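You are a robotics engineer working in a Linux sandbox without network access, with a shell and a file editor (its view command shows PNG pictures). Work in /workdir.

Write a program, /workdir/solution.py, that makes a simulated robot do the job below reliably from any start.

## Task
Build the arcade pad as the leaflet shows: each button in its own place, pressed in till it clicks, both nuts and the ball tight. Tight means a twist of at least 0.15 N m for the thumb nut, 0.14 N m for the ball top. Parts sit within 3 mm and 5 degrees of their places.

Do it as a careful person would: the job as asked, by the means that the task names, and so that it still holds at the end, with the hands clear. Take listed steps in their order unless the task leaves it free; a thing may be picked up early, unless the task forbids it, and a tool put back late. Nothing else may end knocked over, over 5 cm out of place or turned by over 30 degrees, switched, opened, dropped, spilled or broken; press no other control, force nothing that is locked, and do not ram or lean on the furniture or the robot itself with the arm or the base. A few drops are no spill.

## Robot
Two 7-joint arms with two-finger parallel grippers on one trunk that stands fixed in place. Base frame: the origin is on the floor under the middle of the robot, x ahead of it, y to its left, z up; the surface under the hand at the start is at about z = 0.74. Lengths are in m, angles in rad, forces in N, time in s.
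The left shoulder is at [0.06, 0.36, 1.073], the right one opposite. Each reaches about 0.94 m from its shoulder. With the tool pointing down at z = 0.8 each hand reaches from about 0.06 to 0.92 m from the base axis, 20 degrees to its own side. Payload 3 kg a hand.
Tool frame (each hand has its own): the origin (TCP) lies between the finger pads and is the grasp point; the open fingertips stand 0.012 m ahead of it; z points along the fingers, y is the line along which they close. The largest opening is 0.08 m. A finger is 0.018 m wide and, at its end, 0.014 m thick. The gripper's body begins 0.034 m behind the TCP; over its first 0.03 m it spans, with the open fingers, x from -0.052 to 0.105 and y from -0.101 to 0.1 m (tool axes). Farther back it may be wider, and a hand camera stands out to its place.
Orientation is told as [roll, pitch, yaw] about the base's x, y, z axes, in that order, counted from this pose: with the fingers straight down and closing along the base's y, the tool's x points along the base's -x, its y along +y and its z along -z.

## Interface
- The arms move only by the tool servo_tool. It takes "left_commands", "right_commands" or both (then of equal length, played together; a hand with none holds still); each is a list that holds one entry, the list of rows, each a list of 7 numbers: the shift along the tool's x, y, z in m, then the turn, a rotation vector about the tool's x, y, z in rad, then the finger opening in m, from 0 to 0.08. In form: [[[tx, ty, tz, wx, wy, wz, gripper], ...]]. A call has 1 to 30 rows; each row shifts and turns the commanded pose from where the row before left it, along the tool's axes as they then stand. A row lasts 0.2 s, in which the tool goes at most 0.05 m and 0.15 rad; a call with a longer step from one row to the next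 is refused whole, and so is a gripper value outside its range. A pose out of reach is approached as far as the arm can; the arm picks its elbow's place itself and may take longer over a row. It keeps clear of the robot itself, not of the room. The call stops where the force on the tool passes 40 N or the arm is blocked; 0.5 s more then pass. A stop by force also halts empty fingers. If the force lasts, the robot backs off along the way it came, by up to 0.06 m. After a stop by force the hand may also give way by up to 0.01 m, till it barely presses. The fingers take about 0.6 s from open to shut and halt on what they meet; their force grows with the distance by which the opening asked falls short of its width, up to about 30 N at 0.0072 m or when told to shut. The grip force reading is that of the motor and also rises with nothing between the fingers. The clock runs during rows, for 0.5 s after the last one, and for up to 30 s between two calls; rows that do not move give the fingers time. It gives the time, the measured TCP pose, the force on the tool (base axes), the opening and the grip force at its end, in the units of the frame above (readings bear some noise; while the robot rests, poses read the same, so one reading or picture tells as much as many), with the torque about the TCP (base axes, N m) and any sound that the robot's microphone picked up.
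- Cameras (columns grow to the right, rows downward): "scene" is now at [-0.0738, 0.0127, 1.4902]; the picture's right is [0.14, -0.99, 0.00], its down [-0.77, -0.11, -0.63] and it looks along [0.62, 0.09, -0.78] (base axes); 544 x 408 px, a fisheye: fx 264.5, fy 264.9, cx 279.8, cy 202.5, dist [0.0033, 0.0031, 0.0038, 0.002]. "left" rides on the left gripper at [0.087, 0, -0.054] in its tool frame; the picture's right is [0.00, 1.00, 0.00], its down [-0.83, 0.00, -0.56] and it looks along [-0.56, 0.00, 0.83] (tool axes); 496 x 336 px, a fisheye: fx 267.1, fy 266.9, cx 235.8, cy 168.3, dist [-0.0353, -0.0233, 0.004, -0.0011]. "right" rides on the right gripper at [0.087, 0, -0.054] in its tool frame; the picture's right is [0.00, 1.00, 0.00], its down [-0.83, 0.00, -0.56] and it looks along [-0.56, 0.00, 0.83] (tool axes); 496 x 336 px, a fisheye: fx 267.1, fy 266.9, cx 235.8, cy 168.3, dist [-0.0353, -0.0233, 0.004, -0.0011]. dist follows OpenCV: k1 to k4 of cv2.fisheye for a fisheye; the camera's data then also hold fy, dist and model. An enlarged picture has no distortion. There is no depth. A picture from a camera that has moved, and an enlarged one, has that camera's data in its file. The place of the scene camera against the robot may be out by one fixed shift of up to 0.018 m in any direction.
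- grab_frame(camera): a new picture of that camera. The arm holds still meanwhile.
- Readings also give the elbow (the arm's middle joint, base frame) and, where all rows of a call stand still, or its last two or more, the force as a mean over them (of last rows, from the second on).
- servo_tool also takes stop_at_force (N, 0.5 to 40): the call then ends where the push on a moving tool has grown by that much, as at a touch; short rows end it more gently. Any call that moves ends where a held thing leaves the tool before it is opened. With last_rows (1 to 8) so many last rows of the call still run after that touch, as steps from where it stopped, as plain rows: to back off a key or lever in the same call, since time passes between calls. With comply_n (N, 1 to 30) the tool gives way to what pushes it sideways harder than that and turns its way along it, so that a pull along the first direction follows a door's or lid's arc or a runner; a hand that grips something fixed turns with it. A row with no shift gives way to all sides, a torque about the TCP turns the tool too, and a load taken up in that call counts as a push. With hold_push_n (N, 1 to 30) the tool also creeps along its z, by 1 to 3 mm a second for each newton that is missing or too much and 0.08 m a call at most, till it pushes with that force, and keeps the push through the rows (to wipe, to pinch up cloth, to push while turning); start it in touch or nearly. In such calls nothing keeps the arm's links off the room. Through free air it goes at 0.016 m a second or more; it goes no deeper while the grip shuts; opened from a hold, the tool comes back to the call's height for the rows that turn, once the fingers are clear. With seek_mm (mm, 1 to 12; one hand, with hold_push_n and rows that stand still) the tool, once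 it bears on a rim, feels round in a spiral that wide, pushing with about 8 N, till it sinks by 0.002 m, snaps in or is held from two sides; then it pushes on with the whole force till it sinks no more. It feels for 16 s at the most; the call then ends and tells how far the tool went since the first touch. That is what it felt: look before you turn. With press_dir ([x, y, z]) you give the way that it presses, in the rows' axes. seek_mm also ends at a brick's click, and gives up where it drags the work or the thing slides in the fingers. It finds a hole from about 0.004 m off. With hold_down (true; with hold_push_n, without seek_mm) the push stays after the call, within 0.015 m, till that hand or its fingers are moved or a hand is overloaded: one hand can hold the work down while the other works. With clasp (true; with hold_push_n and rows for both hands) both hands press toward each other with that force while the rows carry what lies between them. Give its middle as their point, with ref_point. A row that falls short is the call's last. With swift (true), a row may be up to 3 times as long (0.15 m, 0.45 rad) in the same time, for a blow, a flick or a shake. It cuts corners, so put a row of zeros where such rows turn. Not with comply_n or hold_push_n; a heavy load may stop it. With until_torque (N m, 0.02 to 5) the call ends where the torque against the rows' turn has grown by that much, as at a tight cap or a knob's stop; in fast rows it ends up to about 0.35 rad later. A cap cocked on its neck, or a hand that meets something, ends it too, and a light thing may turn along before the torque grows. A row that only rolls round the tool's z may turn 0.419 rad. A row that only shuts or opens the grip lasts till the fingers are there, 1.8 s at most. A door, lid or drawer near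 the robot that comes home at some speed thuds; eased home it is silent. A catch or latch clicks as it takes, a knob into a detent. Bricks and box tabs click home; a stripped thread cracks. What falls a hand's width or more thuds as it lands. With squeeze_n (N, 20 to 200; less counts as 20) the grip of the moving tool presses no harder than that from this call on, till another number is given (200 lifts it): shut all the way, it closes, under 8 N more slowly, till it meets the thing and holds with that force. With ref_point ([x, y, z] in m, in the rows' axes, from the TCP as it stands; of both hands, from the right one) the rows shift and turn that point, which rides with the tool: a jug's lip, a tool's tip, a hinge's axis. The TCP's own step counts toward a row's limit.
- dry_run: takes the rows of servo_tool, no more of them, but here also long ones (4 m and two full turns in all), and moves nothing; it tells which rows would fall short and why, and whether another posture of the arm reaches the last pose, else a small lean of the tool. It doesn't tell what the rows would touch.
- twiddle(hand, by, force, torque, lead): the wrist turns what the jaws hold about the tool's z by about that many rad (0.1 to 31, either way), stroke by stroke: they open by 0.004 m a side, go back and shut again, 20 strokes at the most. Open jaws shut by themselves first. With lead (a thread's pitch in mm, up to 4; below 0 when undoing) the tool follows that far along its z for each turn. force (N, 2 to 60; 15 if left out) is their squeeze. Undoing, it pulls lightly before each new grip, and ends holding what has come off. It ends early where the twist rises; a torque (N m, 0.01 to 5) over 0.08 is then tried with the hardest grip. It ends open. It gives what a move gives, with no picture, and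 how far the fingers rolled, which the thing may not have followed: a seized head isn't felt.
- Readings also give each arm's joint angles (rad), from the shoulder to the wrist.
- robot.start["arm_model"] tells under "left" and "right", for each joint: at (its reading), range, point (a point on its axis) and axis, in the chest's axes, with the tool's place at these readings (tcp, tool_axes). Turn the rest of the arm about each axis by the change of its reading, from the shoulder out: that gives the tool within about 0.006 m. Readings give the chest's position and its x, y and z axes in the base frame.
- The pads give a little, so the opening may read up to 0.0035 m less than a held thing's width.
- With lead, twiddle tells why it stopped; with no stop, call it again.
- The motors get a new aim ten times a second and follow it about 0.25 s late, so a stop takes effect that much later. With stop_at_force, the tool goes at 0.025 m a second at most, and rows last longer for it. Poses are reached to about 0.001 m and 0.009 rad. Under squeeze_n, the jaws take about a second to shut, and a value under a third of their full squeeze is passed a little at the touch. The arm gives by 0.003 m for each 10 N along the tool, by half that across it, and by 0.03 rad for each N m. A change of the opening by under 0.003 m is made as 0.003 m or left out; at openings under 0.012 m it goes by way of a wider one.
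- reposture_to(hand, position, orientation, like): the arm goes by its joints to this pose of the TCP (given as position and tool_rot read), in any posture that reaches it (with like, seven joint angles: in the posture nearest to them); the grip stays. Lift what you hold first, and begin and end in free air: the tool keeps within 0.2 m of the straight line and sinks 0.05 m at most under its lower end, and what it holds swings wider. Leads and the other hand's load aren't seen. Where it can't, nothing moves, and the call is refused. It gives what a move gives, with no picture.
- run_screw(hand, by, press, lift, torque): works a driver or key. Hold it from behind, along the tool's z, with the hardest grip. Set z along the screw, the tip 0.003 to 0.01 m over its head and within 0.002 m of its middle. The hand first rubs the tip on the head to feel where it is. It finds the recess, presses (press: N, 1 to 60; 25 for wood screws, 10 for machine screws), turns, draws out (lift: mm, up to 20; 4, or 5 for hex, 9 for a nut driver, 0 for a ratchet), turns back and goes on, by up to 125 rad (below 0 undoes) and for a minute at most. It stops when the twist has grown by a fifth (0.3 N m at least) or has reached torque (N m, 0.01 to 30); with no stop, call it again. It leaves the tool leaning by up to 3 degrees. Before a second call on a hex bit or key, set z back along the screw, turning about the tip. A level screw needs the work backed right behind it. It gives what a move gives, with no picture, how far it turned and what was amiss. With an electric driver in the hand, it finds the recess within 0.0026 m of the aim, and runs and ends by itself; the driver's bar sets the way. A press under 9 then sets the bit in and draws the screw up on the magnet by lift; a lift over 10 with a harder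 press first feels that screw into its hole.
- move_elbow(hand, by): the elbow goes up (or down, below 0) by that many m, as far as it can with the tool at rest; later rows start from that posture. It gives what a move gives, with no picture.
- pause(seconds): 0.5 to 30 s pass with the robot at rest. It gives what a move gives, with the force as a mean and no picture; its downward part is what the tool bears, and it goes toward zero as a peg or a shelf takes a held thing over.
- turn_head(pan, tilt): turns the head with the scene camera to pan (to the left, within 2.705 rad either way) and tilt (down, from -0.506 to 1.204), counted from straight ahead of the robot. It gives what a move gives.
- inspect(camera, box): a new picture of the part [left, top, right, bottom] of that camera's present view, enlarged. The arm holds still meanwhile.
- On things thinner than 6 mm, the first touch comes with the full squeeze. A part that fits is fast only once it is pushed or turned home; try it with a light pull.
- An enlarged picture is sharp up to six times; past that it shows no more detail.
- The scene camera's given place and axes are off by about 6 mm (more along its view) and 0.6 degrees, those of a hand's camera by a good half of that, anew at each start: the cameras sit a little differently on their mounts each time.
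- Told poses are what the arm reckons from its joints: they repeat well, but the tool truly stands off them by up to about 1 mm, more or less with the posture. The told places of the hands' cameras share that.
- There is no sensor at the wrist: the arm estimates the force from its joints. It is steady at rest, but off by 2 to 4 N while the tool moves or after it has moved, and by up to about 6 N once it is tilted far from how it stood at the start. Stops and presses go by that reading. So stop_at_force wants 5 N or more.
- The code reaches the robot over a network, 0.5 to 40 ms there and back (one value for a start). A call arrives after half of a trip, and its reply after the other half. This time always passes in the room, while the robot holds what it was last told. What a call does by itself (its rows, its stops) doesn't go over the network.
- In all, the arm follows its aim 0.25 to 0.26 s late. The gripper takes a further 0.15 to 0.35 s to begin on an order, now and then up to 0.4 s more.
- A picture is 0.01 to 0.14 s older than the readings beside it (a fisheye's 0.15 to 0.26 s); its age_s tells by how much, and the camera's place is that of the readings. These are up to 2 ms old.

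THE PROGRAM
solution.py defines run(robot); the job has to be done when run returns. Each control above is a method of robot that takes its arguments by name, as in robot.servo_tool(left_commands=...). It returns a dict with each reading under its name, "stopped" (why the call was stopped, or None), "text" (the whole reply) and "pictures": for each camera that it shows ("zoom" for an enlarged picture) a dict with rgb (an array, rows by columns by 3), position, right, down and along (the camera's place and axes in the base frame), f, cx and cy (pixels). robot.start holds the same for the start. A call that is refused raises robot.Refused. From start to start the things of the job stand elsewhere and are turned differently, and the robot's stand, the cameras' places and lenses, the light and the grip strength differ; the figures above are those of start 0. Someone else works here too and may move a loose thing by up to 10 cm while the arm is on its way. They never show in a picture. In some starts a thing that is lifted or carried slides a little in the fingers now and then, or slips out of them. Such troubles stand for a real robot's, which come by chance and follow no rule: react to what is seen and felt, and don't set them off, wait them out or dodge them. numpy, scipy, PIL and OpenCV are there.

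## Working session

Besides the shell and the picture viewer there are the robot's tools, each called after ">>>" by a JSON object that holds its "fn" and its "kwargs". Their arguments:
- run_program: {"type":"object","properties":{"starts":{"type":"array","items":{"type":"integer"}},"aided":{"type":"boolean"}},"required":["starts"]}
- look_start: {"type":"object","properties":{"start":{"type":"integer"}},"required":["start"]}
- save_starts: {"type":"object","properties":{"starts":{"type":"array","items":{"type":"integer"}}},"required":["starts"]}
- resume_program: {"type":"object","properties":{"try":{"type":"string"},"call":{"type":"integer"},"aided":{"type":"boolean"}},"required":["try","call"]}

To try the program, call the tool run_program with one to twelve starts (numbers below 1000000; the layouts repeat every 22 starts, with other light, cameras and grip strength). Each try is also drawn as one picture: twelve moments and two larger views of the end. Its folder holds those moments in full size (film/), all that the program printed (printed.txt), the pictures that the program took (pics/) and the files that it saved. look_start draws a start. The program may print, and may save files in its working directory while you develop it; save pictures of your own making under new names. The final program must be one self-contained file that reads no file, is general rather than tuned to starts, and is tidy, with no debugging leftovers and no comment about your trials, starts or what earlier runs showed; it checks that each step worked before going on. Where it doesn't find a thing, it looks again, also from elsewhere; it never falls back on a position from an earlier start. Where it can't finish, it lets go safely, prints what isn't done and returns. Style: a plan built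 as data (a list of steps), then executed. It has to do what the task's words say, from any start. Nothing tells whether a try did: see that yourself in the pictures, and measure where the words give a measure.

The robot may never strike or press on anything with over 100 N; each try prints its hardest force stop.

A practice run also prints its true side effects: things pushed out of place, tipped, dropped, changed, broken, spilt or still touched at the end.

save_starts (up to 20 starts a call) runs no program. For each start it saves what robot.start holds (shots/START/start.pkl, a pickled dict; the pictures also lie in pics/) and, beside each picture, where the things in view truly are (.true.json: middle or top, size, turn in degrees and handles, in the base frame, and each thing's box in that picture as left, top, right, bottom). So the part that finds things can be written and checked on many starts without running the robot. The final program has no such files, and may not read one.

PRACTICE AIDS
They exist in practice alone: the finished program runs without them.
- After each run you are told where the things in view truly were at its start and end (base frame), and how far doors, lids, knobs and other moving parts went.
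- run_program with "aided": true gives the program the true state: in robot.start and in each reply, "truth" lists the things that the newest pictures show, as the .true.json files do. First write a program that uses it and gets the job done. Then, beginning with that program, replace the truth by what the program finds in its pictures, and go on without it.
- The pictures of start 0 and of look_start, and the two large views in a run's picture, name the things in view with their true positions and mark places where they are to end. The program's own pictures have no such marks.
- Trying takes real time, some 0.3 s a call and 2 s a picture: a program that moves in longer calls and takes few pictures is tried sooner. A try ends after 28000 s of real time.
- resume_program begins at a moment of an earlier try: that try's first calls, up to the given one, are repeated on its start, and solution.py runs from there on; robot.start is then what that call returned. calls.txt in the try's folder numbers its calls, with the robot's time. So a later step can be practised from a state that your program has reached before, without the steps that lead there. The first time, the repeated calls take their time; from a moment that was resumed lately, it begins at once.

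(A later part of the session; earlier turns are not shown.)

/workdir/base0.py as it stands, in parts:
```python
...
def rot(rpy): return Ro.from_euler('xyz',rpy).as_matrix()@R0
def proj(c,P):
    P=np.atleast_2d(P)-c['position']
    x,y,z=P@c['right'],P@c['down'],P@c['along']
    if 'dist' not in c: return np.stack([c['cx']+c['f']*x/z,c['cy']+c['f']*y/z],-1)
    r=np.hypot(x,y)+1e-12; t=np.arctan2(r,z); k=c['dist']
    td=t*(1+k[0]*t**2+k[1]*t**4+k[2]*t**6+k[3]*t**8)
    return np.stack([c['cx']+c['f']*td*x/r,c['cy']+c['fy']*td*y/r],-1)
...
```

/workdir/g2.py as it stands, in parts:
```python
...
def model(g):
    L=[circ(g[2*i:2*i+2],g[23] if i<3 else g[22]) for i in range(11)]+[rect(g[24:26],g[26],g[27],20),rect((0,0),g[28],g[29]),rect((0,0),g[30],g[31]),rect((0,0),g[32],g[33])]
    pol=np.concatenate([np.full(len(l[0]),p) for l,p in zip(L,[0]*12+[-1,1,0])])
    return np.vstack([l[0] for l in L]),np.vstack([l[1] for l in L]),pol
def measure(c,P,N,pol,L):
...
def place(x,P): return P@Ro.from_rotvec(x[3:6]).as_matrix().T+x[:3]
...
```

```bash
cd /workdir; cat > g4.py <<'EOF'
from g2 import *
np.set_printoptions(suppress=True,linewidth=160,precision=2)
def axes(c): return np.stack([c['right'],c['down'],c['along']],1)
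for i in range(11):
    s=pickle.load(open(f'shots/{i}/start.pkl','rb')); o=[]
    for h in('left','right'):
        R=rot(s[h+'_tool_rot']);p=np.array(s[h+'_position']);c=s['pictures'][h];m=s['arm_model'][h]
        R2=np.array(m['tool_axes']).T; C=np.array(s['chest axes']).T
        p2=C@m['tcp']+s['chest position']
        o+=[R.T@(c['position']-p)*1000,(C@R2).T@(c['position']-p2)*1000,((C@R2).T@axes(c))[:,2]*1000]
    print(*o)
X,g=pickle.load(open('g2.pkl','rb')); H=pickle.load(open('g3.pkl','rb'))
P,N,pol=model(g)
S=[d for d in D if d['tag']=='small']; x=X[14].copy()
for d in S:
    c=d['pic']; R=rot(d['last']['left_tool_rot']);p=np.array(d['last']['left_position'])
    for L in(5,2.5,2):
        q,n,ok=measure(c,place(x,P),N,pol,L)
        x=least_squares(lambda x:((proj(c,place(x,P))-q)*n).sum(1)[ok],x,loss='cauchy',f_scale=.3,x_scale=.001).x
    A=axes(c)@axes(S[0]['pic']).T; tc=c['position']+A@(np.array(S[0]['last']['left_position'])-S[0]['pic']['position'])
    print((tc-p)*1000,Ro.from_matrix(A).as_rotvec()*1000,d['last']['left_tool_rot'],place(x,np.array([0,.05,0]))*1000,np.degrees(x[3:]))
EOF
python3 g4.py
```

```text
[ 86.4    0.63 -52.5 ] [ 86.48   0.48 -52.55] [-562.7     0.22  826.66] [ 85.9   0.9 -52.9] [ 86.06   0.69 -53.01] [-563.02    0.08  826.46]
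[ 87.     0.03 -52.5 ] [ 87.27  -0.04 -52.77] [-562.43   -0.06  826.97] [ 87.2   0.3 -53.2] [ 87.46   0.01 -53.29] [-562.18    0.07  827.04]
[ 86.7   0.5 -52.6] [ 86.64   0.51 -52.73] [-562.55   -1.34  826.77] [ 86.61   0.53 -52.63] [ 86.61   0.76 -53.01] [-562.83   -0.97  826.64]
[ 87.1   0.  -52.5] [ 87.06   0.01 -52.67] [-562.54    0.07  826.85] [ 87.5   -0.27 -53.2 ] [ 87.41  -0.01 -53.08] [-562.37    0.08  826.89]
[ 86.3   -0.29 -52.8 ] [ 86.29  -0.33 -52.63] [-562.06   -0.11  827.15] [ 85.89  -0.56 -52.87] [ 85.88  -0.49 -53.02] [-562.24    0.43  826.99]
[ 86.91  -0.1  -52.63] [ 86.7    0.16 -52.91] [-562.53   -0.4   826.74] [ 87.1  -0.3 -53.2] [ 87.04  -0.1  -53.43] [-562.47   -0.14  826.83]
[ 86.7   0.4 -52.6] [ 86.74   0.28 -52.42] [-561.33    1.4   827.61] [ 86.7   0.4 -53.2] [ 86.89   0.27 -52.95] [-561.4     1.4   827.56]
[ 86.6   0.2 -52.6] [ 86.51   0.18 -52.43] [-563.45    0.61  826.17] [ 87.    1.  -53.2] [ 86.73   0.96 -52.95] [-563.4     0.16  826.24]
[ 87.01   0.3  -52.73] [ 86.75   0.33 -52.75] [-562.21    0.39  827.05] [ 87.09   0.4  -53.17] [ 87.11   0.27 -53.1 ] [-562.21    0.71  826.98]
[ 86.4   -0.29 -52.6 ] [ 86.49  -0.27 -52.47] [-562.55   -0.32  826.83] [ 86.79  -0.92 -53.07] [ 86.77  -0.65 -52.95] [-562.5    -0.31  826.86]
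[ 87.2  -0.1 -52.6] [ 87.19   0.09 -52.71] [-561.52   -0.54  827.56] [ 87.2   0.3 -53.2] [ 87.21   0.42 -53.39] [-561.28   -0.5   827.64]
[ 0.01  0.01 -0.  ] [-0.  0. -0.] [0.003, 0.003, 0.002] [662.95 118.1  793.18] [-0.19  0.29 -0.36]
[ 0.01  0.01 -0.  ] [-0.  0. -0.] [0.003, 0.003, 0.002] [662.95 118.09 793.18] [-0.18  0.28 -0.36]
[ 0.01  0.01 -0.  ] [-0.  0. -0.] [0.003, 0.003, 0.002] [662.95 118.1  793.17] [-0.18  0.28 -0.36]
[ 0.01  0.01 -0.  ] [-0.  0. -0.] [0.003, 0.003, 0.002] [662.95 118.1  793.18] [-0.18  0.28 -0.36]
[-0.    0.01 -0.  ] [0.   0.04 0.  ] [0.003, 0.003, 0.002] [662.96 118.1  793.17] [-0.19  0.29 -0.36]
[-0.18  0.01  0.44] [-0.07 -0.42  0.06] [0.003, 0.003, 0.002] [663.   118.02 793.49] [-0.16  0.24 -0.35]
[-0.19 -0.27  0.21] [ 0.3  -0.14  0.14] [0.003, 0.003, 0.002] [662.95 117.95 793.36] [-0.16  0.26 -0.34]
[-0.19 -0.27  0.21] [ 0.3  -0.14  0.14] [0.003, 0.003, 0.002] [662.95 117.96 793.36] [-0.15  0.27 -0.34]
[ 0.28 -0.59  0.48] [0.03 0.26 0.01] [0.003, 0.003, 0.002] [662.95 117.85 793.43] [-0.18  0.31 -0.36]
[-0.3   0.11  0.39] [ 0.39  0.08 -0.16] [0.003, 0.003, 0.002] [662.83 118.27 793.33] [-0.15  0.28 -0.36]
[ 0.09 -0.18  0.59] [0.26 0.19 0.06] [0.003, 0.003, 0.002] [663.09 118.14 793.48] [-0.14  0.28 -0.35]
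[ 0.1  -0.17  0.29] [0.23 0.08 0.16] [0.003, 0.003, 0.002] [663.1  118.18 793.53] [-0.14  0.26 -0.34]
[ 0.01 -0.12  0.3 ] [-0.39 -0.   -0.02] [0.003, 0.003, 0.002] [663.19 118.02 793.44] [-0.17  0.27 -0.36]
```

```bash
cd /workdir; cat > g5.py <<'EOF'
from g2 import *
np.set_printoptions(suppress=True,linewidth=160,precision=2)
D5=pickle.load(open('runs/005_start0/data.pkl','rb')); H=pickle.load(open('g3.pkl','rb'))
def axes(c): return np.stack([c['right'],c['down'],c['along']],1)
a=np.radians(34.23); A0=np.array([[0,1,0],[-np.cos(a),0,-np.sin(a)],[-np.sin(a),0,np.cos(a)]]).T
T0={'left':np.array([.08675,0,-.05262]),'right':np.array([.0868,0,-.0531])}
def tc(c,hand,dt=0):
    h=H[hand]; c=dict(c); A=A0@Ro.from_rotvec(h[3:6]).as_matrix()
    c.update(position=T0[hand]+A0@h[:3]+dt,right=A[:,0],down=A[:,1],along=A[:,2]); return c
F=[d for d in D5 if d['tag']=='finger']
obs={'A':[(160,44),(186,35),(266,33)],'B':[(208,141),(221,146),(275,154)],'C':[(162,214),(186,232),(257,248)]}
g=[]
for k,o in obs.items():
    s=least_squares(lambda p:np.concatenate([proj(tc(F[i]['pic'],'right'),p+[0,w,0])[0]-np.array(u)*496/380 for i,w,u in zip((0,2,4),(.04,.02,0),o)]),[0,.008,0])
    print(k,s.x*1000,s.fun); g+=list(s.x)
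g=np.array(g)
def fm(g,w,sg):
    A,B,C=g.reshape(3,3); t=np.linspace(.12,.88,14)[:,None]; y=np.array([0,-.006,0])
    segs=[(A,B),(B,C),(A,A+y),(C,C+y)]
    P=np.vstack([p+(q-p)*t for p,q in segs]); T=np.vstack([np.tile((q-p)/np.linalg.norm(q-p),(14,1)) for p,q in segs])
    return (P+[0,w/2,0])*[1,sg,1],T*[1,sg,1]
def meas(c,P,T,L):
    import g2
    u=proj(c,P); t=proj(c,P+1e-4*T)-u; t/=np.linalg.norm(t,axis=1,keepdims=True); n=np.stack([-t[:,1],t[:,0]],1)
    s=np.arange(-L-1,L+1.01,.5); im=cv2.GaussianBlur(np.sqrt(c['rgb'].astype(np.float32)+8),(0,0),.7)
    q=(u[:,None]+n[:,None]*s[None,:,None]).astype(np.float32); pr=cv2.remap(im,q[...,0],q[...,1],cv2.INTER_LINEAR)
    m=np.linalg.norm(pr[:,2:]-pr[:,:-2],axis=2); s=s[1:-1]; i=m[:,1:-1].argmax(1)+1; r=np.arange(len(i))
    a,b,e=m[r,i-1],m[r,i],m[r,i+1]; off=s[i]+.5*np.clip(.5*(a-e)/(a-2*b+e-1e-9),-1,1)
    return u+n*off[:,None],n,b>.5
for hand,FF in(('right',F[:5]),('left',F[5:])):
    items=[(FF[0],.08,1),(FF[1],.08,-1),(FF[2],.04,1),(FF[3],.04,-1),(FF[4],0,1),(FF[4],0,-1)]
    x=np.r_[g,0]
    for L in(14,8,4,3):
        M=[meas(tc(d['pic'],hand,np.array([0,x[9],0])),*fm(x[:9],w,sg),L) for d,w,sg in items]
        s=least_squares(lambda x:np.concatenate([((proj(tc(d['pic'],hand,np.array([0,x[9],0])),fm(x[:9],w,sg)[0])-q)*n).sum(1)[ok] for (d,w,sg),(q,n,ok) in zip(items,M)]),x,loss='cauchy',x_scale=.001); x=s.x
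    print(hand,x*1000,np.median(abs(s.fun)))
EOF
python3 g5.py
```

```text
A [11.47  8.28  7.73] [ 0.9  -0.23 -1.57  0.4   0.71 -0.18]
B [11.45  8.32 -6.87] [ 2.56 -1.02 -4.48 -0.16  2.04  0.95]
C [-5.01  7.09 -7.16] [ 2.34  0.76 -4.08 -1.27  1.85  0.55]
right [11.15  8.14  8.17 11.25  8.09 -5.64 -4.43  6.4  -7.4  -0.17] 0.3820103474936747
left [11.1   8.16  9.16 11.18  8.1  -4.73 -7.35  7.9  -5.02 -0.17] 0.3251217483673256
```

```bash
cd /workdir; cat > src/a_geom.py <<'EOF'
"""Builds the arcade pad in the order of its leaflet.

Parts are found by fitting the edges of their shapes to pictures of the hand cameras. Each part is
measured again in the fingers just over its place, put in, fastened and checked.
"""
from dataclasses import dataclass, field
from functools import cached_property
from itertools import product

import cv2
import numpy as np
from scipy.optimize import least_squares
from scipy.spatial.transform import Rotation

MM = 0.001
UP = np.array([0.0, 0.0, 1.0])


class Trouble(Exception):
    """A step did not go as planned."""


# ---------------------------------------------------------------- poses (4 x 4 matrices)

def pose(position=(0, 0, 0), rotation=None):
    out = np.eye(4)
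    out[:3, 3] = position
    if rotation is not None:
        out[:3, :3] = rotation
    return out


def turn(x=0.0, y=0.0, z=0.0):
    return Rotation.from_rotvec([x, y, z]).as_matrix()


def upright(x, y, z, yaw=0.0):
    return pose((x, y, z), turn(z=yaw))


def inverse(frame):
    return pose(-frame[:3, :3].T @ frame[:3, 3], frame[:3, :3].T)


def carry(frame, points):
    return np.asarray(points, float) @ frame[:3, :3].T + frame[:3, 3]


def nudged(frame, step):
    """The frame shifted by step[:3] and turned about its origin by step[3:], in base axes."""
    rotation = turn(*step[3:]) @ frame[:3, :3] if len(step) > 3 else frame[:3, :3]
    return pose(frame[:3, 3] + step[:3], rotation)


def raised(frame, height):
    return nudged(frame, UP * height)


def difference(target, frame):
    """The step with which nudged() takes the frame to the target."""
    spin = Rotation.from_matrix(target[:3, :3] @ frame[:3, :3].T).as_rotvec()
    return np.r_[target[:3, 3] - frame[:3, 3], spin]


def heading(frame):
    return np.arctan2(frame[1, 0], frame[0, 0])


def tilt(frame):
    return np.arccos(np.clip(frame[2, 2], -1, 1))


def wrap(angle, period=2 * np.pi):
    return (angle + period / 2) % period - period / 2


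def norm(vectors):
    return np.linalg.norm(vectors, axis=-1)


def unit(vectors):
    return vectors / np.maximum(norm(vectors), 1e-12)[..., None]


def span(limit, step):
    count = int(round(limit / step))
    return np.arange(-count, count + 1) * step


EOF
cat > src/b_shapes.py <<'EOF'
# ---------------------------------------------------------------- shapes
# Shapes are given in mm. Their edges are rows of point, tangent, weight and sign; a sign of 1
# means that the edge is brighter on its right-hand side as seen from above.

def edge_rows(points, tangents, weight=1.0, sign=0.0):
    count = len(points)
    return np.column_stack([points, np.broadcast_to(tangents, points.shape),
                            np.broadcast_to(weight, count), np.full(count, sign)])


def line(start, end, spacing=2.0, weight=1.0, sign=0.0):
    start, end = np.array(start, float), np.array(end, float)
    count = max(1, round(norm(end - start) / spacing))
    points = start + (end - start) * ((np.arange(count) + 0.5) / count)[:, None]
    return edge_rows(points * MM, unit(end - start), weight, sign)


def circle(x, y, z, radius, spacing=1.5, weight=1.0, sign=0.0):
    angles = np.linspace(0, 2 * np.pi, max(16, round(2 * np.pi * radius / spacing)), endpoint=False)
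    cos, sin = np.cos(angles), np.sin(angles)
    points = np.column_stack([x + radius * cos, y + radius * sin, z + 0 * cos])
    return edge_rows(points * MM, np.column_stack([-sin, cos, 0 * cos]), weight, sign)


def rectangle(x, y, z, half_x, half_y, **style):
    corners = [(x + a * half_x, y + b * half_y, z) for a, b in ((1, -1), (1, 1), (-1, 1), (-1, -1))]
    return np.vstack([line(corners[i - 1], corners[i], **style) for i in range(4)])


class Drawing:
    """Edges that lie on an upper face."""

    def __init__(self, *edges):
        self.rows = np.vstack(edges)

    def edges(self, eye):
        return self.rows

    def contains(self, points):
        return np.zeros(points.shape[:-1], bool)


class Block:
    """A box that hides what lies behind it."""

    def __init__(self, low, high):
        self.low, self.high = np.array(low) * MM, np.array(high) * MM

    def edges(self, eye):
        return np.zeros((0, 8))

    def contains(self, points):
        return ((points > self.low) & (points < self.high)).all(-1)


class Turned:
    """A body of revolution; its profile of (radius, height) runs from the foot round the outside."""

    GRID = 0.1 * MM

    def __init__(self, profile, creases=(), at=(0, 0)):
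        self.profile = np.array(profile, float) * MM
        self.creases = creases
        self.at = np.array([*at, 0.0]) * MM
        self.size = self.profile.max(0)
        section = np.vstack([self.profile, self.profile[:1]]) / self.GRID + (0, 4)
        mask = np.zeros((int(section[:, 1].max()) + 5, int(section[:, 0].max()) + 5), np.uint8)
        cv2.fillPoly(mask, [np.round(section).astype(np.int32)], 1)
        self.mask = cv2.erode(mask, np.ones((5, 5), np.uint8)).astype(bool)

    def contains(self, points):
        local = points - self.at
        column = np.minimum(norm(local[..., :2]) / self.GRID, self.mask.shape[1] - 1)
        row = np.clip(local[..., 2] / self.GRID + 4, 0, self.mask.shape[0] - 1)
        return self.mask[row.astype(int), column.astype(int)]

    def edges(self, eye):
        eye = eye - self.at
        reach, bearing = max(norm(eye[:2]), 1e-6), np.arctan2(eye[1], eye[0])
        radius, height = self.profile.T
        out, up = np.diff(height), -np.diff(radius)
        offset = up * (eye[2] - height[:-1]) - out * radius[:-1]
        spacing = np.clip(self.size[0] / MM / 11, 0.6, 1.4)
        rows = []
        for i in range(1, len(radius) - 1):
            ring = circle(0, 0, height[i] / MM, radius[i] / MM, spacing)
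            toward = unit(ring[:, :2]) @ eye[:2]
            below, above = (out[k] * toward + offset[k] > 0 for k in (i - 1, i))
            rows.append(ring[below != above])
            if i in self.creases:
                rows.append(ring[below & above] * (1, 1, 1, 1, 1, 1, 0.4, 1))
        for i in np.flatnonzero(np.abs(offset) < np.abs(out) * reach):
            if np.hypot(out[i], up[i]) < 0.7 * spacing * MM:
                continue
            for side in (-1, 1):
                angle = bearing + side * np.arccos(-offset[i] / (out[i] * reach))
                ends = [(r * np.cos(angle), r * np.sin(angle), z) for r, z in self.profile[i:i + 2] / MM]
                rows.append(line(*ends, spacing))
        rows = np.vstack(rows)
        rows[:, :3] += self.at
        return rows


class Ball:
    def __init__(self, radius, height):
        self.radius, self.centre = radius * MM, UP * height * MM

    def contains(self, points):
        return norm(points - self.centre) < self.radius - 0.3 * MM

    def edges(self, eye):
        distance = norm(eye - self.centre)
        ahead = (eye - self.centre) / distance
        across = unit(np.cross(ahead, (0.3, 0.9, 0.1)))
        axes = np.column_stack([across, np.cross(ahead, across), ahead])
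        near = self.radius ** 2 / distance
        rows = circle(0, 0, near / MM, np.sqrt(self.radius ** 2 - near ** 2) / MM, 1.0)
        rows[:, :3] = rows[:, :3] @ axes.T + self.centre
        rows[:, 3:6] = rows[:, 3:6] @ axes.T
        return rows


class Shape:
    def __init__(self, *pieces):
        self.pieces = pieces

    def contains(self, points):
        return np.any([piece.contains(points) for piece in self.pieces], axis=0)

    def edges(self, eye):
        return np.vstack([piece.edges(eye) for piece in self.pieces])


EOF
cat > src/c_view.py <<'EOF'
# ---------------------------------------------------------------- pictures

def told_frame(picture):
    axes = np.column_stack([picture["right"], picture["down"], picture["along"]])
    return pose(picture["position"], Rotation.from_matrix(axes).as_matrix())


def sample(image, pixels):
    """The image's values at an array of pixel places."""
    flat = np.clip(pixels, -9, 9999).astype(np.float32).reshape(-1, 2)
    padded = np.resize(flat, (len(flat) // 1000 + 1, 1000, 2))
    values = cv2.remap(image, padded, None, cv2.INTER_LINEAR)
    return values.reshape(-1, *image.shape[2:])[:len(flat)].reshape(*pixels.shape[:-1], *image.shape[2:])


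def edge_field(image, valid=None):
    """Doubled-angle direction of the colour gradient, of length near 1 at any clear edge."""
    gx, gy = (cv2.Scharr(image, cv2.CV_32F, *order) / 32 for order in ((1, 0), (0, 1)))
    vectors = np.dstack([(gx * gx - gy * gy).sum(2), 2 * (gx * gy).sum(2)])
    strength = norm(vectors)
    if valid is None:
        valid = np.ones(strength.shape, bool)
    floor = 5 * np.median(strength[valid]) + 0.002
    return (vectors * (valid / (strength + floor))[..., None]).astype(np.float32)


class Lens:
    """A camera's projection and its frame (right, down, along) in the base frame."""

    def __init__(self, picture, frame):
        self.frame, self.eye = frame, frame[:3, 3]
        self.focal = np.array([picture["f"], picture.get("fy", picture["f"])])
        self.centre = np.array([picture["cx"], picture["cy"]])
        self.bend = picture.get("dist")
        self.size = np.array(picture["rgb"].shape[1::-1])

    def project(self, points):
        local = (points - self.eye) @ self.frame[:3, :3]
        if self.bend is None:
            return self.centre + self.focal * local[..., :2] / np.maximum(local[..., 2:], 1e-4)
        angle = np.arctan2(norm(local[..., :2]), local[..., 2])
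        bent = angle * np.polyval([*self.bend[::-1], 1], np.minimum(angle, 1.3) ** 2)
        return self.centre + self.focal * unit(local[..., :2]) * bent[..., None]

    def shows(self, pixels, margin=3):
        inside = ((pixels > margin) & (pixels < self.size - 1 - margin)).all(-1)
        return inside if self.bend is None else inside & (norm(pixels - self.centre) < 0.45 * self.size[0])


class View(Lens):
    """A picture, with the (shape, pose) pairs that are known to stand in the way."""

    MARCH = np.r_[np.arange(0.8, 12, 0.8), np.arange(12, 90, 2.0)] * MM

    def __init__(self, picture, frame, screens=()):
        super().__init__(picture, frame)
        self.rgb = picture["rgb"]
        self.screens = list(screens)
        self.image = cv2.GaussianBlur(np.sqrt(self.rgb.astype(np.float32) + 8), (0, 0), 0.9)

    @cached_property
    def grain(self):
        return np.median(norm(np.diff(self.image[::4], axis=1)))

    @cached_property
    def field(self):
        return edge_field(self.image)

    def pixel_size(self, point):
        return norm(self.project(point + self.frame[:3, 0] * MM) - self.project(point)) ** -1 * MM

    def hidden(self, points, screens):
        rays = points[:, None] + unit(self.eye - points)[:, None] * self.MARCH[:, None]
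        out = np.zeros(len(points), bool)
        for shape, frame in screens:
            out |= shape.contains(carry(inverse(frame), rays)).any(1)
        return out

    def edges(self, shape, frame, screens=()):
        """The shape's edges that this picture can show, in the shape's own frame."""
        rows = shape.edges(carry(inverse(frame), self.eye))
        rows = rows[self.shows(self.project(carry(frame, rows[:, :3])))]
        return rows[~self.hidden(carry(frame, rows[:, :3]), [(shape, frame), *self.screens, *screens])]

    def trace(self, rows, frame):
        """Pixel places and unit normals of edge rows."""
        pixels = self.project(carry(frame, rows[:, :3]))
        along = unit(self.project(carry(frame, rows[:, :3] + rows[:, 3:6] * 1e-4)) - pixels)
        return pixels, np.column_stack([-along[:, 1], along[:, 0]])

    def find_edges(self, rows, frame, reach):
        """For each row the nearest clear edge within reach (pixels): places, normals, found."""
        pixels, normals = self.trace(rows, frame)
        steps = span(reach + 1.5, 0.5)
        along = normals[:, ::-1] * (1, -1)
        profile = np.mean([sample(self.image, (pixels + along * side)[:, None] + normals[:, None] * steps[:, None])
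                           for side in (-1.5, 0, 1.5)], axis=0)
        change = profile[:, 2:] - profile[:, :-2]
        sign = rows[:, 7:8]
        slope = np.where(sign == 0, norm(change), np.maximum(0, change.sum(2) * sign / np.sqrt(3)))
        before, middle, after, steps = slope[:, :-2], slope[:, 1:-1], slope[:, 2:], steps[2:-2]
        floor = 1.8 * self.grain + 0.02
        peak = (middle > before) & (middle >= after) & (middle > floor)
        merit = peak * np.sqrt(middle) * np.exp(-(steps / reach) ** 2)
        best = np.arange(len(rows)), merit.argmax(1)
        curve = np.minimum(before[best] - 2 * middle[best] + after[best], -1e-6)
        offset = steps[best[1]] + 0.25 * (before[best] - after[best]) / curve * peak[best]
        return pixels + normals * offset[:, None], normals, peak[best] & self.shows(pixels, reach + 3)

    def agreement(self, rows, frames, blur):
        """How well the rows lie on edges of the picture, for each of several similar poses."""
        softened = cv2.GaussianBlur(self.field, (0, 0), blur) * max(1.0, 0.6 * blur)
        normals = self.trace(rows, frames[len(frames) // 2])[1]
        wanted = np.column_stack([normals[:, 0] ** 2 - normals[:, 1] ** 2, 2 * normals.prod(1)]) * rows[:, 6:7]
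        points = np.einsum("fij,nj->fni", frames[:, :3, :3], rows[:, :3]) + frames[:, None, :3, 3]
        return np.einsum("fnk,nk->f", sample(softened, self.project(points)), wanted) / rows[:, 6].sum()

    def colour(self, points):
        pixels = self.project(points)
        pixels = pixels[self.shows(pixels)]
        return np.median(sample(self.rgb, pixels), axis=0) if len(pixels) else np.zeros(3)


@dataclass
class Fit:
    frame: np.ndarray
    support: float = 0.0
    count: int = 0


def search(view, shape, frame, steps, grain, screens=()):
    """The best of the poses that these steps, about `grain` apart, lead to."""
    rows = view.edges(shape, frame, screens)
    if len(rows) < 10:
        return frame
    steps = np.asarray(steps)
    frames = np.tile(frame, (len(steps), 1, 1))
    frames[:, :3, 3] += steps[:, :3]
    if steps.shape[1] > 3:
        frames[:, :3, :3] = Rotation.from_rotvec(steps[:, 3:]).as_matrix() @ frame[:3, :3]
    rows = rows[::len(rows) // 300 + 1]
    return frames[view.agreement(rows, frames, max(0.7, 0.5 * grain / view.pixel_size(frame[:3, 3]))).argmax()]


def plane_steps(limit, grain):
    return [(x, y, 0) for x, y in product(span(limit, grain), repeat=2)]


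def fit(views, shape, frame, slack, reaches=(1.5, 0.8, 0.4), screens=(), expected=None):
    """Moves a pose till the shape's edges lie on those of the pictures.

    slack holds the spread that is allowed round the expected pose (three shifts in m and three
    turns in rad, base axes); reaches are the distances (mm) within which edges are sought.
    """
    expected = frame if expected is None else expected
    stiffness = 1 / np.maximum(slack, 1e-6) ** 2
    support = total = count = 0
    for reach in reaches:
        found = []
        for view in views:
            rows = view.edges(shape, frame, screens)
            if len(rows) >= 10:
                size = view.pixel_size(carry(frame, rows[:, :3].mean(0)))
                window = max(2.0, reach * MM / size)
                found.append((view, rows, window, max(0.3, 0.1 * MM / size), *view.find_edges(rows, frame, window)))
        for _ in range(3):
            matrix, vector = np.diag(stiffness), stiffness * difference(expected, frame)
            support = total = count = 0
            for view, rows, window, noise, places, normals, seen in found:
                points = carry(frame, rows[:, :3])
                pixels = view.project(points)
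                miss = ((places - pixels) * normals).sum(1)
                shifts = np.column_stack([((view.project(points + axis * 1e-5) - pixels) * normals).sum(1) / 1e-5
                                          for axis in np.eye(3)])
                slopes = np.hstack([shifts, np.cross(points - frame[:3, 3], shifts)])
                weight = seen * rows[:, 6] / (1 + (miss / (0.3 * window)) ** 2) ** 2
                weight *= 40 / max(rows[:, 6].sum(), 40) / noise ** 2
                matrix += slopes.T @ (slopes * weight[:, None])
                vector += slopes.T @ (weight * miss)
                support += rows[seen & (np.abs(miss) < 3 * noise), 6].sum()
                total += rows[:, 6].sum()
                count += len(rows)
            frame = nudged(frame, np.linalg.solve(matrix, vector))
    return Fit(frame, support / max(total, 1e-9), count)


def scan(view, rows, yaws, grain, count, radius=0.5):
    """Seeks a flat outline all over a level plane; gives (score, x, y, yaw) of the best places."""
    ahead = view.frame[:3, 2]
    height = rows[0, 2]
    middle = view.eye[:2] + ahead[:2] * min((view.eye[2] - height) / max(-ahead[2], 0.1), 1.2)
    xs, ys = (centre + span(radius, grain) for centre in middle)
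    pixels = view.project(np.dstack([*np.meshgrid(xs, ys), np.full((len(ys), len(xs)), height)]))
    valid = view.shows(pixels, 5)
    if valid.sum() < 100:
        return []
    left, top, width, depth = cv2.boundingRect(valid.astype(np.uint8))
    crop = np.s_[top:top + depth, left:left + width]
    flat = edge_field(sample(view.image, pixels[crop]), valid[crop])
    half = int(norm(rows[:, :2]).max() / grain) + 4
    best, best_yaw = np.full((depth, width), -1.0), np.zeros((depth, width))
    for yaw in yaws:
        cells = np.round(rows[:, :2] @ turn(z=yaw)[:2, :2].T / grain).astype(int) + half
        doubled = 2 * (np.arctan2(rows[:, 4], rows[:, 3]) + yaw)
        score = 0
        for channel, values in enumerate((-np.cos(doubled), -np.sin(doubled))):
            kernel = np.zeros((2 * half + 1,) * 2, np.float32)
            np.add.at(kernel, (cells[:, 1], cells[:, 0]), values * rows[:, 6] / rows[:, 6].sum())
            score = score + cv2.filter2D(flat[..., channel], -1, kernel, borderType=cv2.BORDER_CONSTANT)
        best_yaw[score > best] = yaw
        best = np.maximum(best, score)
    places = []
    for _ in range(count):
        row, column = np.unravel_index(best.argmax(), best.shape)
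        places.append((best[row, column], xs[left + column], ys[top + row], best_yaw[row, column]))
        cv2.circle(best, (int(column), int(row)), half // 2 + 2, -1.0, -1)
    return places


EOF
cat > src/d_parts.py <<'EOF'
# ---------------------------------------------------------------- the kit
# The case's origin is the middle of its top; x runs to the row of small buttons, y to the lever.

CASE_HEIGHT = 50 * MM
LEVER_AT = (0, 95)
STUDS = ((47, 95), (-47, 95))
SMALL_HOLES = ((68, -45), (68, -85), (68, -125))
LARGE_HOLES = ((8, -5), (-34, -5), (20, -45), (-22, -45), (20, -85), (-22, -85), (14, -125), (-28, -125))

CASE_FACE = Drawing(
    rectangle(0, 0, 0, 90.75, 156.1, spacing=4, sign=-1), rectangle(0, 0, 0, 89.2, 154.08, spacing=4, sign=1),
    rectangle(0, 0, 0, 95, 160, spacing=4), rectangle(*LEVER_AT, 0, 26.75, 26.75, spacing=3),
    *(circle(*at, 0, 11.85, 2.5) for at in SMALL_HOLES), *(circle(*at, 0, 14.93, 2.5) for at in LARGE_HOLES))
CASE = Shape(CASE_FACE)
EOF
cat > build.sh <<'EOF'
cd /workdir; cat src/[a-z]_*.py > lib.py
EOF
sh build.sh; cat > t1.py <<'EOF'
import pickle,time
from lib import *
np.set_printoptions(suppress=True,linewidth=160,precision=3)
for i in range(11):
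    s=pickle.load(open(f'shots/{i}/start.pkl','rb'))
    for c in('left','right','scene'):
        p=s['pictures'][c]; v=View(p,told_frame(p)); t=time.time()
        rows=CASE_FACE.rows.copy(); rows[:,2]=.79
        sc,x,y,yaw=scan(v,rows,np.radians(np.arange(-180,180,2)),.003,1,.55)[0]
        f=fit([v],CASE,upright(x,y,.79,yaw),[.01,.01,.01,.01,.01,.05],(5,3,2,1))
        print(i,c,np.array([sc,x,y,np.degrees(yaw)]),f.frame[:3,3],round(np.degrees(heading(f.frame)),1),round(f.support,2),f.count,round(time.time()-t,1),round(v.grain,3))
EOF
python3 t1.py
```

```text
0 left [0.782 0.665 0.065 0.   ] [0.661 0.066 0.792] -0.4 0.73 1212 1.5 0.056
0 right [0.728 0.663 0.066 2.   ] [0.666 0.068 0.787] 0.4 0.62 1133 1.5 0.049
0 scene [0.723 0.679 0.07  0.   ] [0.67 0.07 0.8 ] -0.7 0.58 1212 1.7 0.071
1 left [0.767 0.669 0.016 0.   ] [0.665 0.018 0.792] 0.1 0.76 1144 1.4 0.038
1 right [0.724 0.667 0.019 0.   ] [0.666 0.021 0.787] 0.3 0.65 1086 1.5 0.057
1 scene [0.719 0.678 0.038 2.   ] [0.665 0.039 0.801] 0.6 0.57 1212 1.8 0.074
2 left [0.738 0.724 0.019 0.   ] [0.723 0.019 0.79 ] 0.1 0.55 1077 1.5 0.035
2 right [0.747 0.716 0.022 0.   ] [0.718 0.022 0.79 ] -0.2 0.49 1212 1.5 0.056
2 scene [0.83  0.719 0.011 0.   ] [0.721 0.011 0.787] -0.3 0.56 1212 1.8 0.042
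3 left [0.79  0.717 0.111 0.   ] [0.714 0.113 0.795] 0.2 0.66 1212 1.6 0.057
3 right [0.466 0.715 0.113 0.   ] [0.717 0.115 0.789] -0.5 0.41 660 1.5 0.036
3 scene [0.753 0.733 0.132 2.   ] [0.722 0.132 0.799] 1.1 0.55 1212 1.9 0.048
4 left [0.684 0.713 0.17  0.   ] [0.716 0.168 0.789] -0.2 0.66 1212 1.5 0.047
4 right [ 0.452  0.722  0.169 -2.   ] [0.72  0.169 0.79 ] -1.2 0.75 733 1.5 0.067
4 scene [0.563 0.724 0.177 2.   ] [0.712 0.175 0.802] 1.8 0.57 1212 1.9 0.071
5 left [0.754 0.668 0.024 0.   ] [0.669 0.018 0.783] -0.3 0.76 1074 1.7 0.04
5 right [0.778 0.67  0.021 0.   ] [0.667 0.019 0.795] -0.1 0.7 1194 1.5 0.047
5 scene [0.757 0.68  0.026 0.   ] [0.669 0.028 0.802] -0.6 0.55 1212 1.8 0.047
6 left [0.73  0.664 0.016 0.   ] [0.662 0.019 0.794] 0.2 0.83 1107 1.5 0.042
6 right [0.732 0.661 0.018 0.   ] [0.663 0.017 0.789] -0.6 0.42 1212 1.6 0.044
6 scene [0.645 0.685 0.033 0.   ] [0.674 0.034 0.802] -0.3 0.58 1212 1.8 0.048
7 left [ 0.86   0.666 -0.033  0.   ] [ 0.665 -0.031  0.79 ] -0.1 0.66 1212 1.6 0.043
7 right [ 0.834  0.67  -0.028  0.   ] [ 0.668 -0.03   0.792] 0.1 0.71 1212 1.7 0.069
7 scene [ 0.757  0.684 -0.02   2.   ] [ 0.673 -0.018  0.8  ] 1.1 0.58 1212 1.8 0.062
8 left [0.819 0.664 0.118 0.   ] [0.663 0.117 0.789] -0.3 0.62 1212 1.6 0.039
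8 right [0.796 0.664 0.118 0.   ] [0.663 0.119 0.787] 0.3 0.63 1159 1.6 0.055
8 scene [0.763 0.678 0.128 0.   ] [0.673 0.128 0.797] -0.2 0.56 1212 1.8 0.059
9 left [0.737 0.664 0.111 0.   ] [0.662 0.113 0.792] 0.1 0.68 1154 1.6 0.041
9 right [0.741 0.663 0.114 0.   ] [0.662 0.112 0.792] -0.1 0.43 1119 1.6 0.049
9 scene [0.682 0.682 0.134 2.   ] [0.673 0.134 0.798] 0.5 0.6 1212 1.8 0.065
10 left [0.71  0.663 0.172 0.   ] [0.665 0.172 0.789] -0.1 0.51 1212 1.6 0.055
10 right [0.775 0.668 0.168 0.   ] [0.665 0.169 0.788] 0.2 0.68 1153 1.6 0.071
10 scene [0.8   0.661 0.172 0.   ] [0.66  0.171 0.792] -0.0 0.57 1212 1.9 0.041
```

```bash
cd /workdir; cat > src/e_hand.py <<'EOF'


# ---------------------------------------------------------------- one arm with its gripper and camera

FINGERS_DOWN = np.diag([-1.0, 1.0, -1.0])
WIDE_OPEN = 0.08


def tool_pose(position, yaw=0.0, lean=0.0):
    """Fingers down; lean raises the camera, which at yaw 0 is on the robot's side of the fingers."""
    return pose(position, turn(z=yaw) @ turn(y=lean) @ FINGERS_DOWN)


def gripper_shape(opening):
    half = opening / MM / 2
    blocks = []
    for wide, inner, outer, back, front in ((9, -0.5, 14.5, -6, 12.5), (10.5, 5, 20, -16, -5), (11, 10, 27, -45, -16)):
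        blocks.append(Block((-wide, half + inner, back), (wide, half + outer, front)))
        blocks.append(Block((-wide, -half - outer, back), (wide, -half - inner, front)))
    return Shape(*blocks)


class Hand:
    def __init__(self, robot, name):
        self.robot, self.name = robot, name
        self.opening = WIDE_OPEN
        self.note(robot.start)
        model = robot.start["arm_model"][name]
        self.shoulder = np.add(robot.start["chest position"], model["point"][0])
        self.picture = robot.start["pictures"][name]
        self.mounts = [inverse(self.tool) @ told_frame(self.picture)]
        self.mount = self.mounts[0]
        self.camera_error = np.eye(4)

    def note(self, reply):
        self.reply = reply
        rotation = Rotation.from_euler("xyz", reply[self.name + "_tool_rot"]).as_matrix()
        self.tool = pose(reply[self.name + "_position"], rotation @ FINGERS_DOWN)
        self.width = reply[self.name + "_gripper_width"]
        self.force = np.array(reply[self.name + "_wrist_force"])
        return reply

    def call(self, control, **arguments):
        return self.note(getattr(self.robot, control)(**arguments))

    def yaw(self, tool):
        """The tool's yaw, unwrapped into the range of the wrist."""
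        away = tool[:3, 3] - self.shoulder
        middle = np.arctan2(away[1], away[0]) + np.pi / 4
        return middle + wrap(np.arctan2(-tool[0, 1], tool[1, 1]) - middle)

    def path(self, start, target, stride):
        """Poses along a straight line, turning the way that the wrist can."""
        yaws = self.yaw(start), self.yaw(target)
        first, last = (turn(z=-yaw) @ end[:3, :3] for yaw, end in zip(yaws, (start, target)))
        spin = Rotation.from_matrix(last @ first.T).as_rotvec()
        shift = target[:3, 3] - start[:3, 3]
        count = int(max(norm(shift) / stride, (abs(yaws[1] - yaws[0]) + norm(spin)) / 0.14)) + 1
        return [pose(start[:3, 3] + shift * part, turn(z=np.interp(part, (0, 1), yaws)) @ turn(*spin * part) @ first)
                for part in np.arange(1, count + 1) / count]

    def rows(self, targets, stride):
        rows, now = [], self.tool
        for target in targets:
            for way in self.path(now, target, stride):
                step = inverse(now) @ way
                rows.append([*step[:3, 3], *Rotation.from_matrix(step[:3, :3]).as_rotvec(), self.opening])
                now = way
        return rows

    def still(self, count):
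        return [[0, 0, 0, 0, 0, 0, self.opening]] * count

    def play(self, rows, **options):
        for first in range(0, len(rows), 30):
            chunk = np.array(rows[first:first + 30], float).tolist()
            if self.call("servo_tool", **{self.name + "_commands": [chunk]}, **options)["stopped"]:
                break
        return self.reply

    def move(self, *targets, stride=0.04, **options):
        return self.play(self.rows(targets, stride) + self.still(3), **options)

    def grip(self, opening, **options):
        self.opening = opening
        return self.play(self.still(6), **options)

    @property
    def camera(self):
        """The camera's true frame in the tool frame."""
        return self.mount @ self.camera_error

    def aimed_at(self, point, distance, yaw=0.0, lean=0.0):
        """The tool pose from which the camera looks straight at a point."""
        tool = tool_pose((0, 0, 0), yaw, lean)
        return nudged(tool, point - carry(tool @ self.camera, UP * distance))

    def look(self, point=None, half_width=0.0):
        """A picture: the whole view, or the square of that half width (m) round a point."""
        if point is None:
            picture = self.robot.grab_frame(camera=self.name)["pictures"][self.name]
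        else:
            lens = Lens(self.picture, self.tool @ self.camera)
            half = lens.focal[0] * np.arctan2(half_width, norm(point - lens.eye))
            half = np.clip(half, 42, lens.size[1] / 2)
            centre = np.clip(lens.project(np.asarray(point)), half, lens.size - half)
            box = [int(value) for value in (*(centre - half), *(centre + half))]
            picture = self.robot.inspect(camera=self.name, box=box)["pictures"]["zoom"]
        told = told_frame(picture)
        self.tool = told @ inverse(self.mount)
        return View(picture, told @ self.camera_error, [(gripper_shape(self.width), self.tool)])

    def calibrate(self, case):
        """Finds how the camera sits on its mount from five views of the case; gives the case's pose."""
        sights = []
        for yaw, lean, distance in ((0, 0, 0.26), (0, 0.55, 0.27), (0, -0.3, 0.27), (-1.0, 0.15, 0.27), (1.7, 0.1, 0.26)):
            middle = carry(case, (-0.02, 0.02 * np.sign(self.shoulder[1]), 0))
            self.move(self.aimed_at(middle, distance, yaw, lean))
            read = self.tool
            view = self.look(middle, 0.17)
            self.mounts.append(inverse(read) @ view.frame @ inverse(self.camera_error))
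            found = search(view, CASE, case, plane_steps(15 * MM, 1.5 * MM), 1.5 * MM)
            found = fit([view], CASE, found, (0.01, 0.01, 0.01, 0.02, 0.02, 0.03), (4, 3, 2, 1.2, 0.8))
            if found.support > 0.5:
                sights.append((view.frame @ inverse(self.camera_error), inverse(view.frame) @ found.frame))
                case = found.frame
        if len(sights) < 4:
            raise Trouble("the case is not where it was seen")
        corners = np.array([(x, y, 0) for x, y in product((-0.06, 0.06), (-0.08, 0.08))])

        def misfit(values):
            error, placed = nudged(np.eye(4), values[:6]), nudged(case, values[6:])
            gaps = [carry(told @ error @ seen, corners) - carry(placed, corners) for told, seen in sights]
            return np.r_[np.ravel(gaps) / (0.3 * MM), values[:6] / 0.006, placed[:2, 2] / 0.002]

        values = least_squares(misfit, np.zeros(12), x_scale=MM, loss="soft_l1").x
        self.camera_error = nudged(np.eye(4), values[:6])
        self.mount = nudged(self.mounts[0], np.mean([difference(m, self.mounts[0]) for m in self.mounts], axis=0))
        return nudged(case, values[6:])
EOF
cat > dev.py <<'EOF'


import pickle, time
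np.set_printoptions(suppress=True,linewidth=160,precision=4)
def find_case0(robot):
    best=None
    for c in('left','right'):
        p=robot.start['pictures'][c]; v=View(p,told_frame(p))
        rows=CASE_FACE.rows.copy(); rows[:,2]=.79
        r=scan(v,rows,np.radians(np.arange(-10,10,2)),.003,1,.55)[0]
        if best is None or r[0]>best[0]: best=r
    return upright(best[1],best[2],.79,best[3])
def keep(data,tag,v,h):
    data.append(dict(tag=tag,hand=h.name,frame=v.frame,tool=h.tool,width=h.width,pic=dict(rgb=v.rgb,f=v.focal[0],fy=v.focal[1],cx=v.centre[0],cy=v.centre[1],**({} if v.bend is None else dict(dist=v.bend)))))
EOF
cat > mk.sh <<'EOF'
cd /workdir; sh build.sh; cat lib.py dev.py $1 > solution.py
EOF
cat > e1.py <<'EOF'
def run(robot):
    L,R=Hand(robot,'left'),Hand(robot,'right'); data=[]
    T={t['name']:np.array(t['centre']) for t in robot.start['truth']}
    case=find_case0(robot)
    L.move(tool_pose((.45,.55,1.05))); cr=R.calibrate(case); print(cr[:3,3],R.camera_error[:3,3],R.mount[:3,3])
    def views(h,n,P,half):
        for yaw,lean,d in((0,-.6,.22),(0,0,.19),(0,.55,.21),(1.3,-.2,.2)):
            h.move(h.aimed_at(P,d,yaw,lean)); keep(data,n,h.look(P,half),h)
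    views(R,'large',np.array([.583,-.28,.755]),.025); views(R,'small',T['small white pushbutton'],.025)
    R.move(tool_pose((.45,-.5,1.05))); cl=L.calibrate(case); print(cl[:3,3],L.camera_error[:3,3],L.mount[:3,3])
    for n,half in (('lever unit',.045),('lever plate',.075),('dust washer',.09),('shaft sleeve',.025),('thumb nut',.02),('ball top',.025)):
        views(L,n,T[n],half)
    views(L,'stud',carry(cl,(-.047,.095,.008)),.02)
    P=np.array([.55,.15,1.0])
    for yaw in (0,1.57,3.14):
        L.move(tool_pose(P,yaw))
        R.move(R.aimed_at(P+[0,0,.04],.42,1.57,-.9)); v=R.look(P+[0,0,.04],.15); keep(data,'hand',v,R); data[-1]['other']=L.tool
    R.move(tool_pose((.45,-.5,1.05)))
    L.move(tool_pose((.6,.25,1.05)))
    for p,yaw in (((.7,.3,1.0),-.4),((.7,.07,1.0),0)):
        L.move(tool_pose(p,yaw,-.5)); keep(data,'leaflet',L.look(np.array([.98,.07,.83]),.3),L)
    pickle.dump(dict(data=data,cl=cl,cr=cr),open('data.pkl','wb'))
EOF
sh mk.sh e1.py
```

```text
(no output)
```

>>> {"fn": "run_program", "kwargs": {"starts": [0], "aided": true}}

```text
start 0: the program ran to its end; ended at 184 s after 109 calls; force stops 0; side effects: none; picture: runs/007_start0/film.png
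truly, at the start (base frame, m): lever unit middle [0.514, 0.237, 0.774], turned 23.0 degrees; lever plate middle [0.755, 0.295, 0.756], turned -103.0 degrees; shaft sleeve middle [0.868, 0.389, 0.759], turned 29.0 degrees; dust washer middle [0.725, 0.401, 0.761], turned -90.0 degrees; thumb nut middle [0.699, 0.471, 0.748], turned -132.0 degrees; thumb nut middle [0.598, 0.359, 0.748], turned -83.0 degrees; ball top middle [0.628, 0.546, 0.756], turned 116.0 degrees; large red pushbutton middle [0.871, -0.225, 0.755], turned 130.0 degrees; large red pushbutton middle [0.658, -0.353, 0.755], turned -135.0 degrees; large yellow pushbutton middle [0.521, -0.068, 0.755], turned -70.0 degrees; large yellow pushbutton middle [0.583, -0.28, 0.755], turned 149.0 degrees; large green pushbutton middle [0.487, -0.386, 0.755], turned 113.0 degrees; large green pushbutton middle [0.671, -0.191, 0.755], turned -60.0 degrees; large blue pushbutton middle [0.826, 0.037, 0.755], turned 29.0 degrees; large blue pushbutton middle [0.492, 0.079, 0.755], turned 17.0 degrees; small white pushbutton middle [0.605, -0.148, 0.755], turned 54.0 degrees
truly, at the end (base frame, m): lever unit middle [0.514, 0.237, 0.774], turned 23.0 degrees; lever plate middle [0.755, 0.295, 0.756], turned -103.0 degrees; shaft sleeve middle [0.868, 0.389, 0.759], turned 29.0 degrees; dust washer middle [0.725, 0.401, 0.761], turned -90.0 degrees; thumb nut middle [0.699, 0.471, 0.748], turned -132.0 degrees; thumb nut middle [0.598, 0.359, 0.748], turned -83.0 degrees; ball top middle [0.628, 0.546, 0.756], turned 116.0 degrees; large red pushbutton middle [0.871, -0.225, 0.755], turned 130.0 degrees; large red pushbutton middle [0.658, -0.353, 0.755], turned -135.0 degrees; large yellow pushbutton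 middle [0.521, -0.068, 0.755], turned -70.0 degrees; large yellow pushbutton middle [0.583, -0.28, 0.755], turned 149.0 degrees; large green pushbutton middle [0.487, -0.386, 0.755], turned 113.0 degrees; large green pushbutton middle [0.671, -0.191, 0.755], turned -60.0 degrees; large blue pushbutton middle [0.826, 0.037, 0.755], turned 29.0 degrees; large blue pushbutton middle [0.492, 0.079, 0.755], turned 17.0 degrees; small white pushbutton middle [0.605, -0.148, 0.755], turned 54.0 degrees
[0.6655 0.0702 0.791 ] [ 0.0014  0.0006 -0.004 ] [ 0.0863  0.0005 -0.0529]
[0.6647 0.0696 0.7906] [ 0.001  -0.0007  0.0029] [ 0.0865  0.0003 -0.0526]
```

```bash
cd /workdir; cat > t2.py <<'EOF'
import pickle
from lib import *
D=pickle.load(open('runs/007_start0/data.pkl','rb'))['data']
out=[]
for d in D:
    if d['tag']=='hand':
        v=View(d['pic'],d['frame']); im=cv2.resize(v.rgb,None,fx=1.3,fy=1.3); T=d['other']
        ax=0 if abs(T[0,0])>.5 else 1
        for a in np.arange(-.12,.121,.02):
            for z in np.arange(-.14,.021,.02):
                p=np.zeros(3);p[ax]=a;p[2]=z; u=(v.project(carry(T,p))+.5)*1.3
                cv2.circle(im,tuple(int(x) for x in u),2,(255,0,0) if abs(a)<1e-6 or abs(z)<1e-6 else (0,200,0),-1)
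        out.append(im[::-1,::-1])
cv2.imwrite('m.png',np.hstack(out)[...,::-1])
EOF
python3 t2.py
```

```text
(no output)
```

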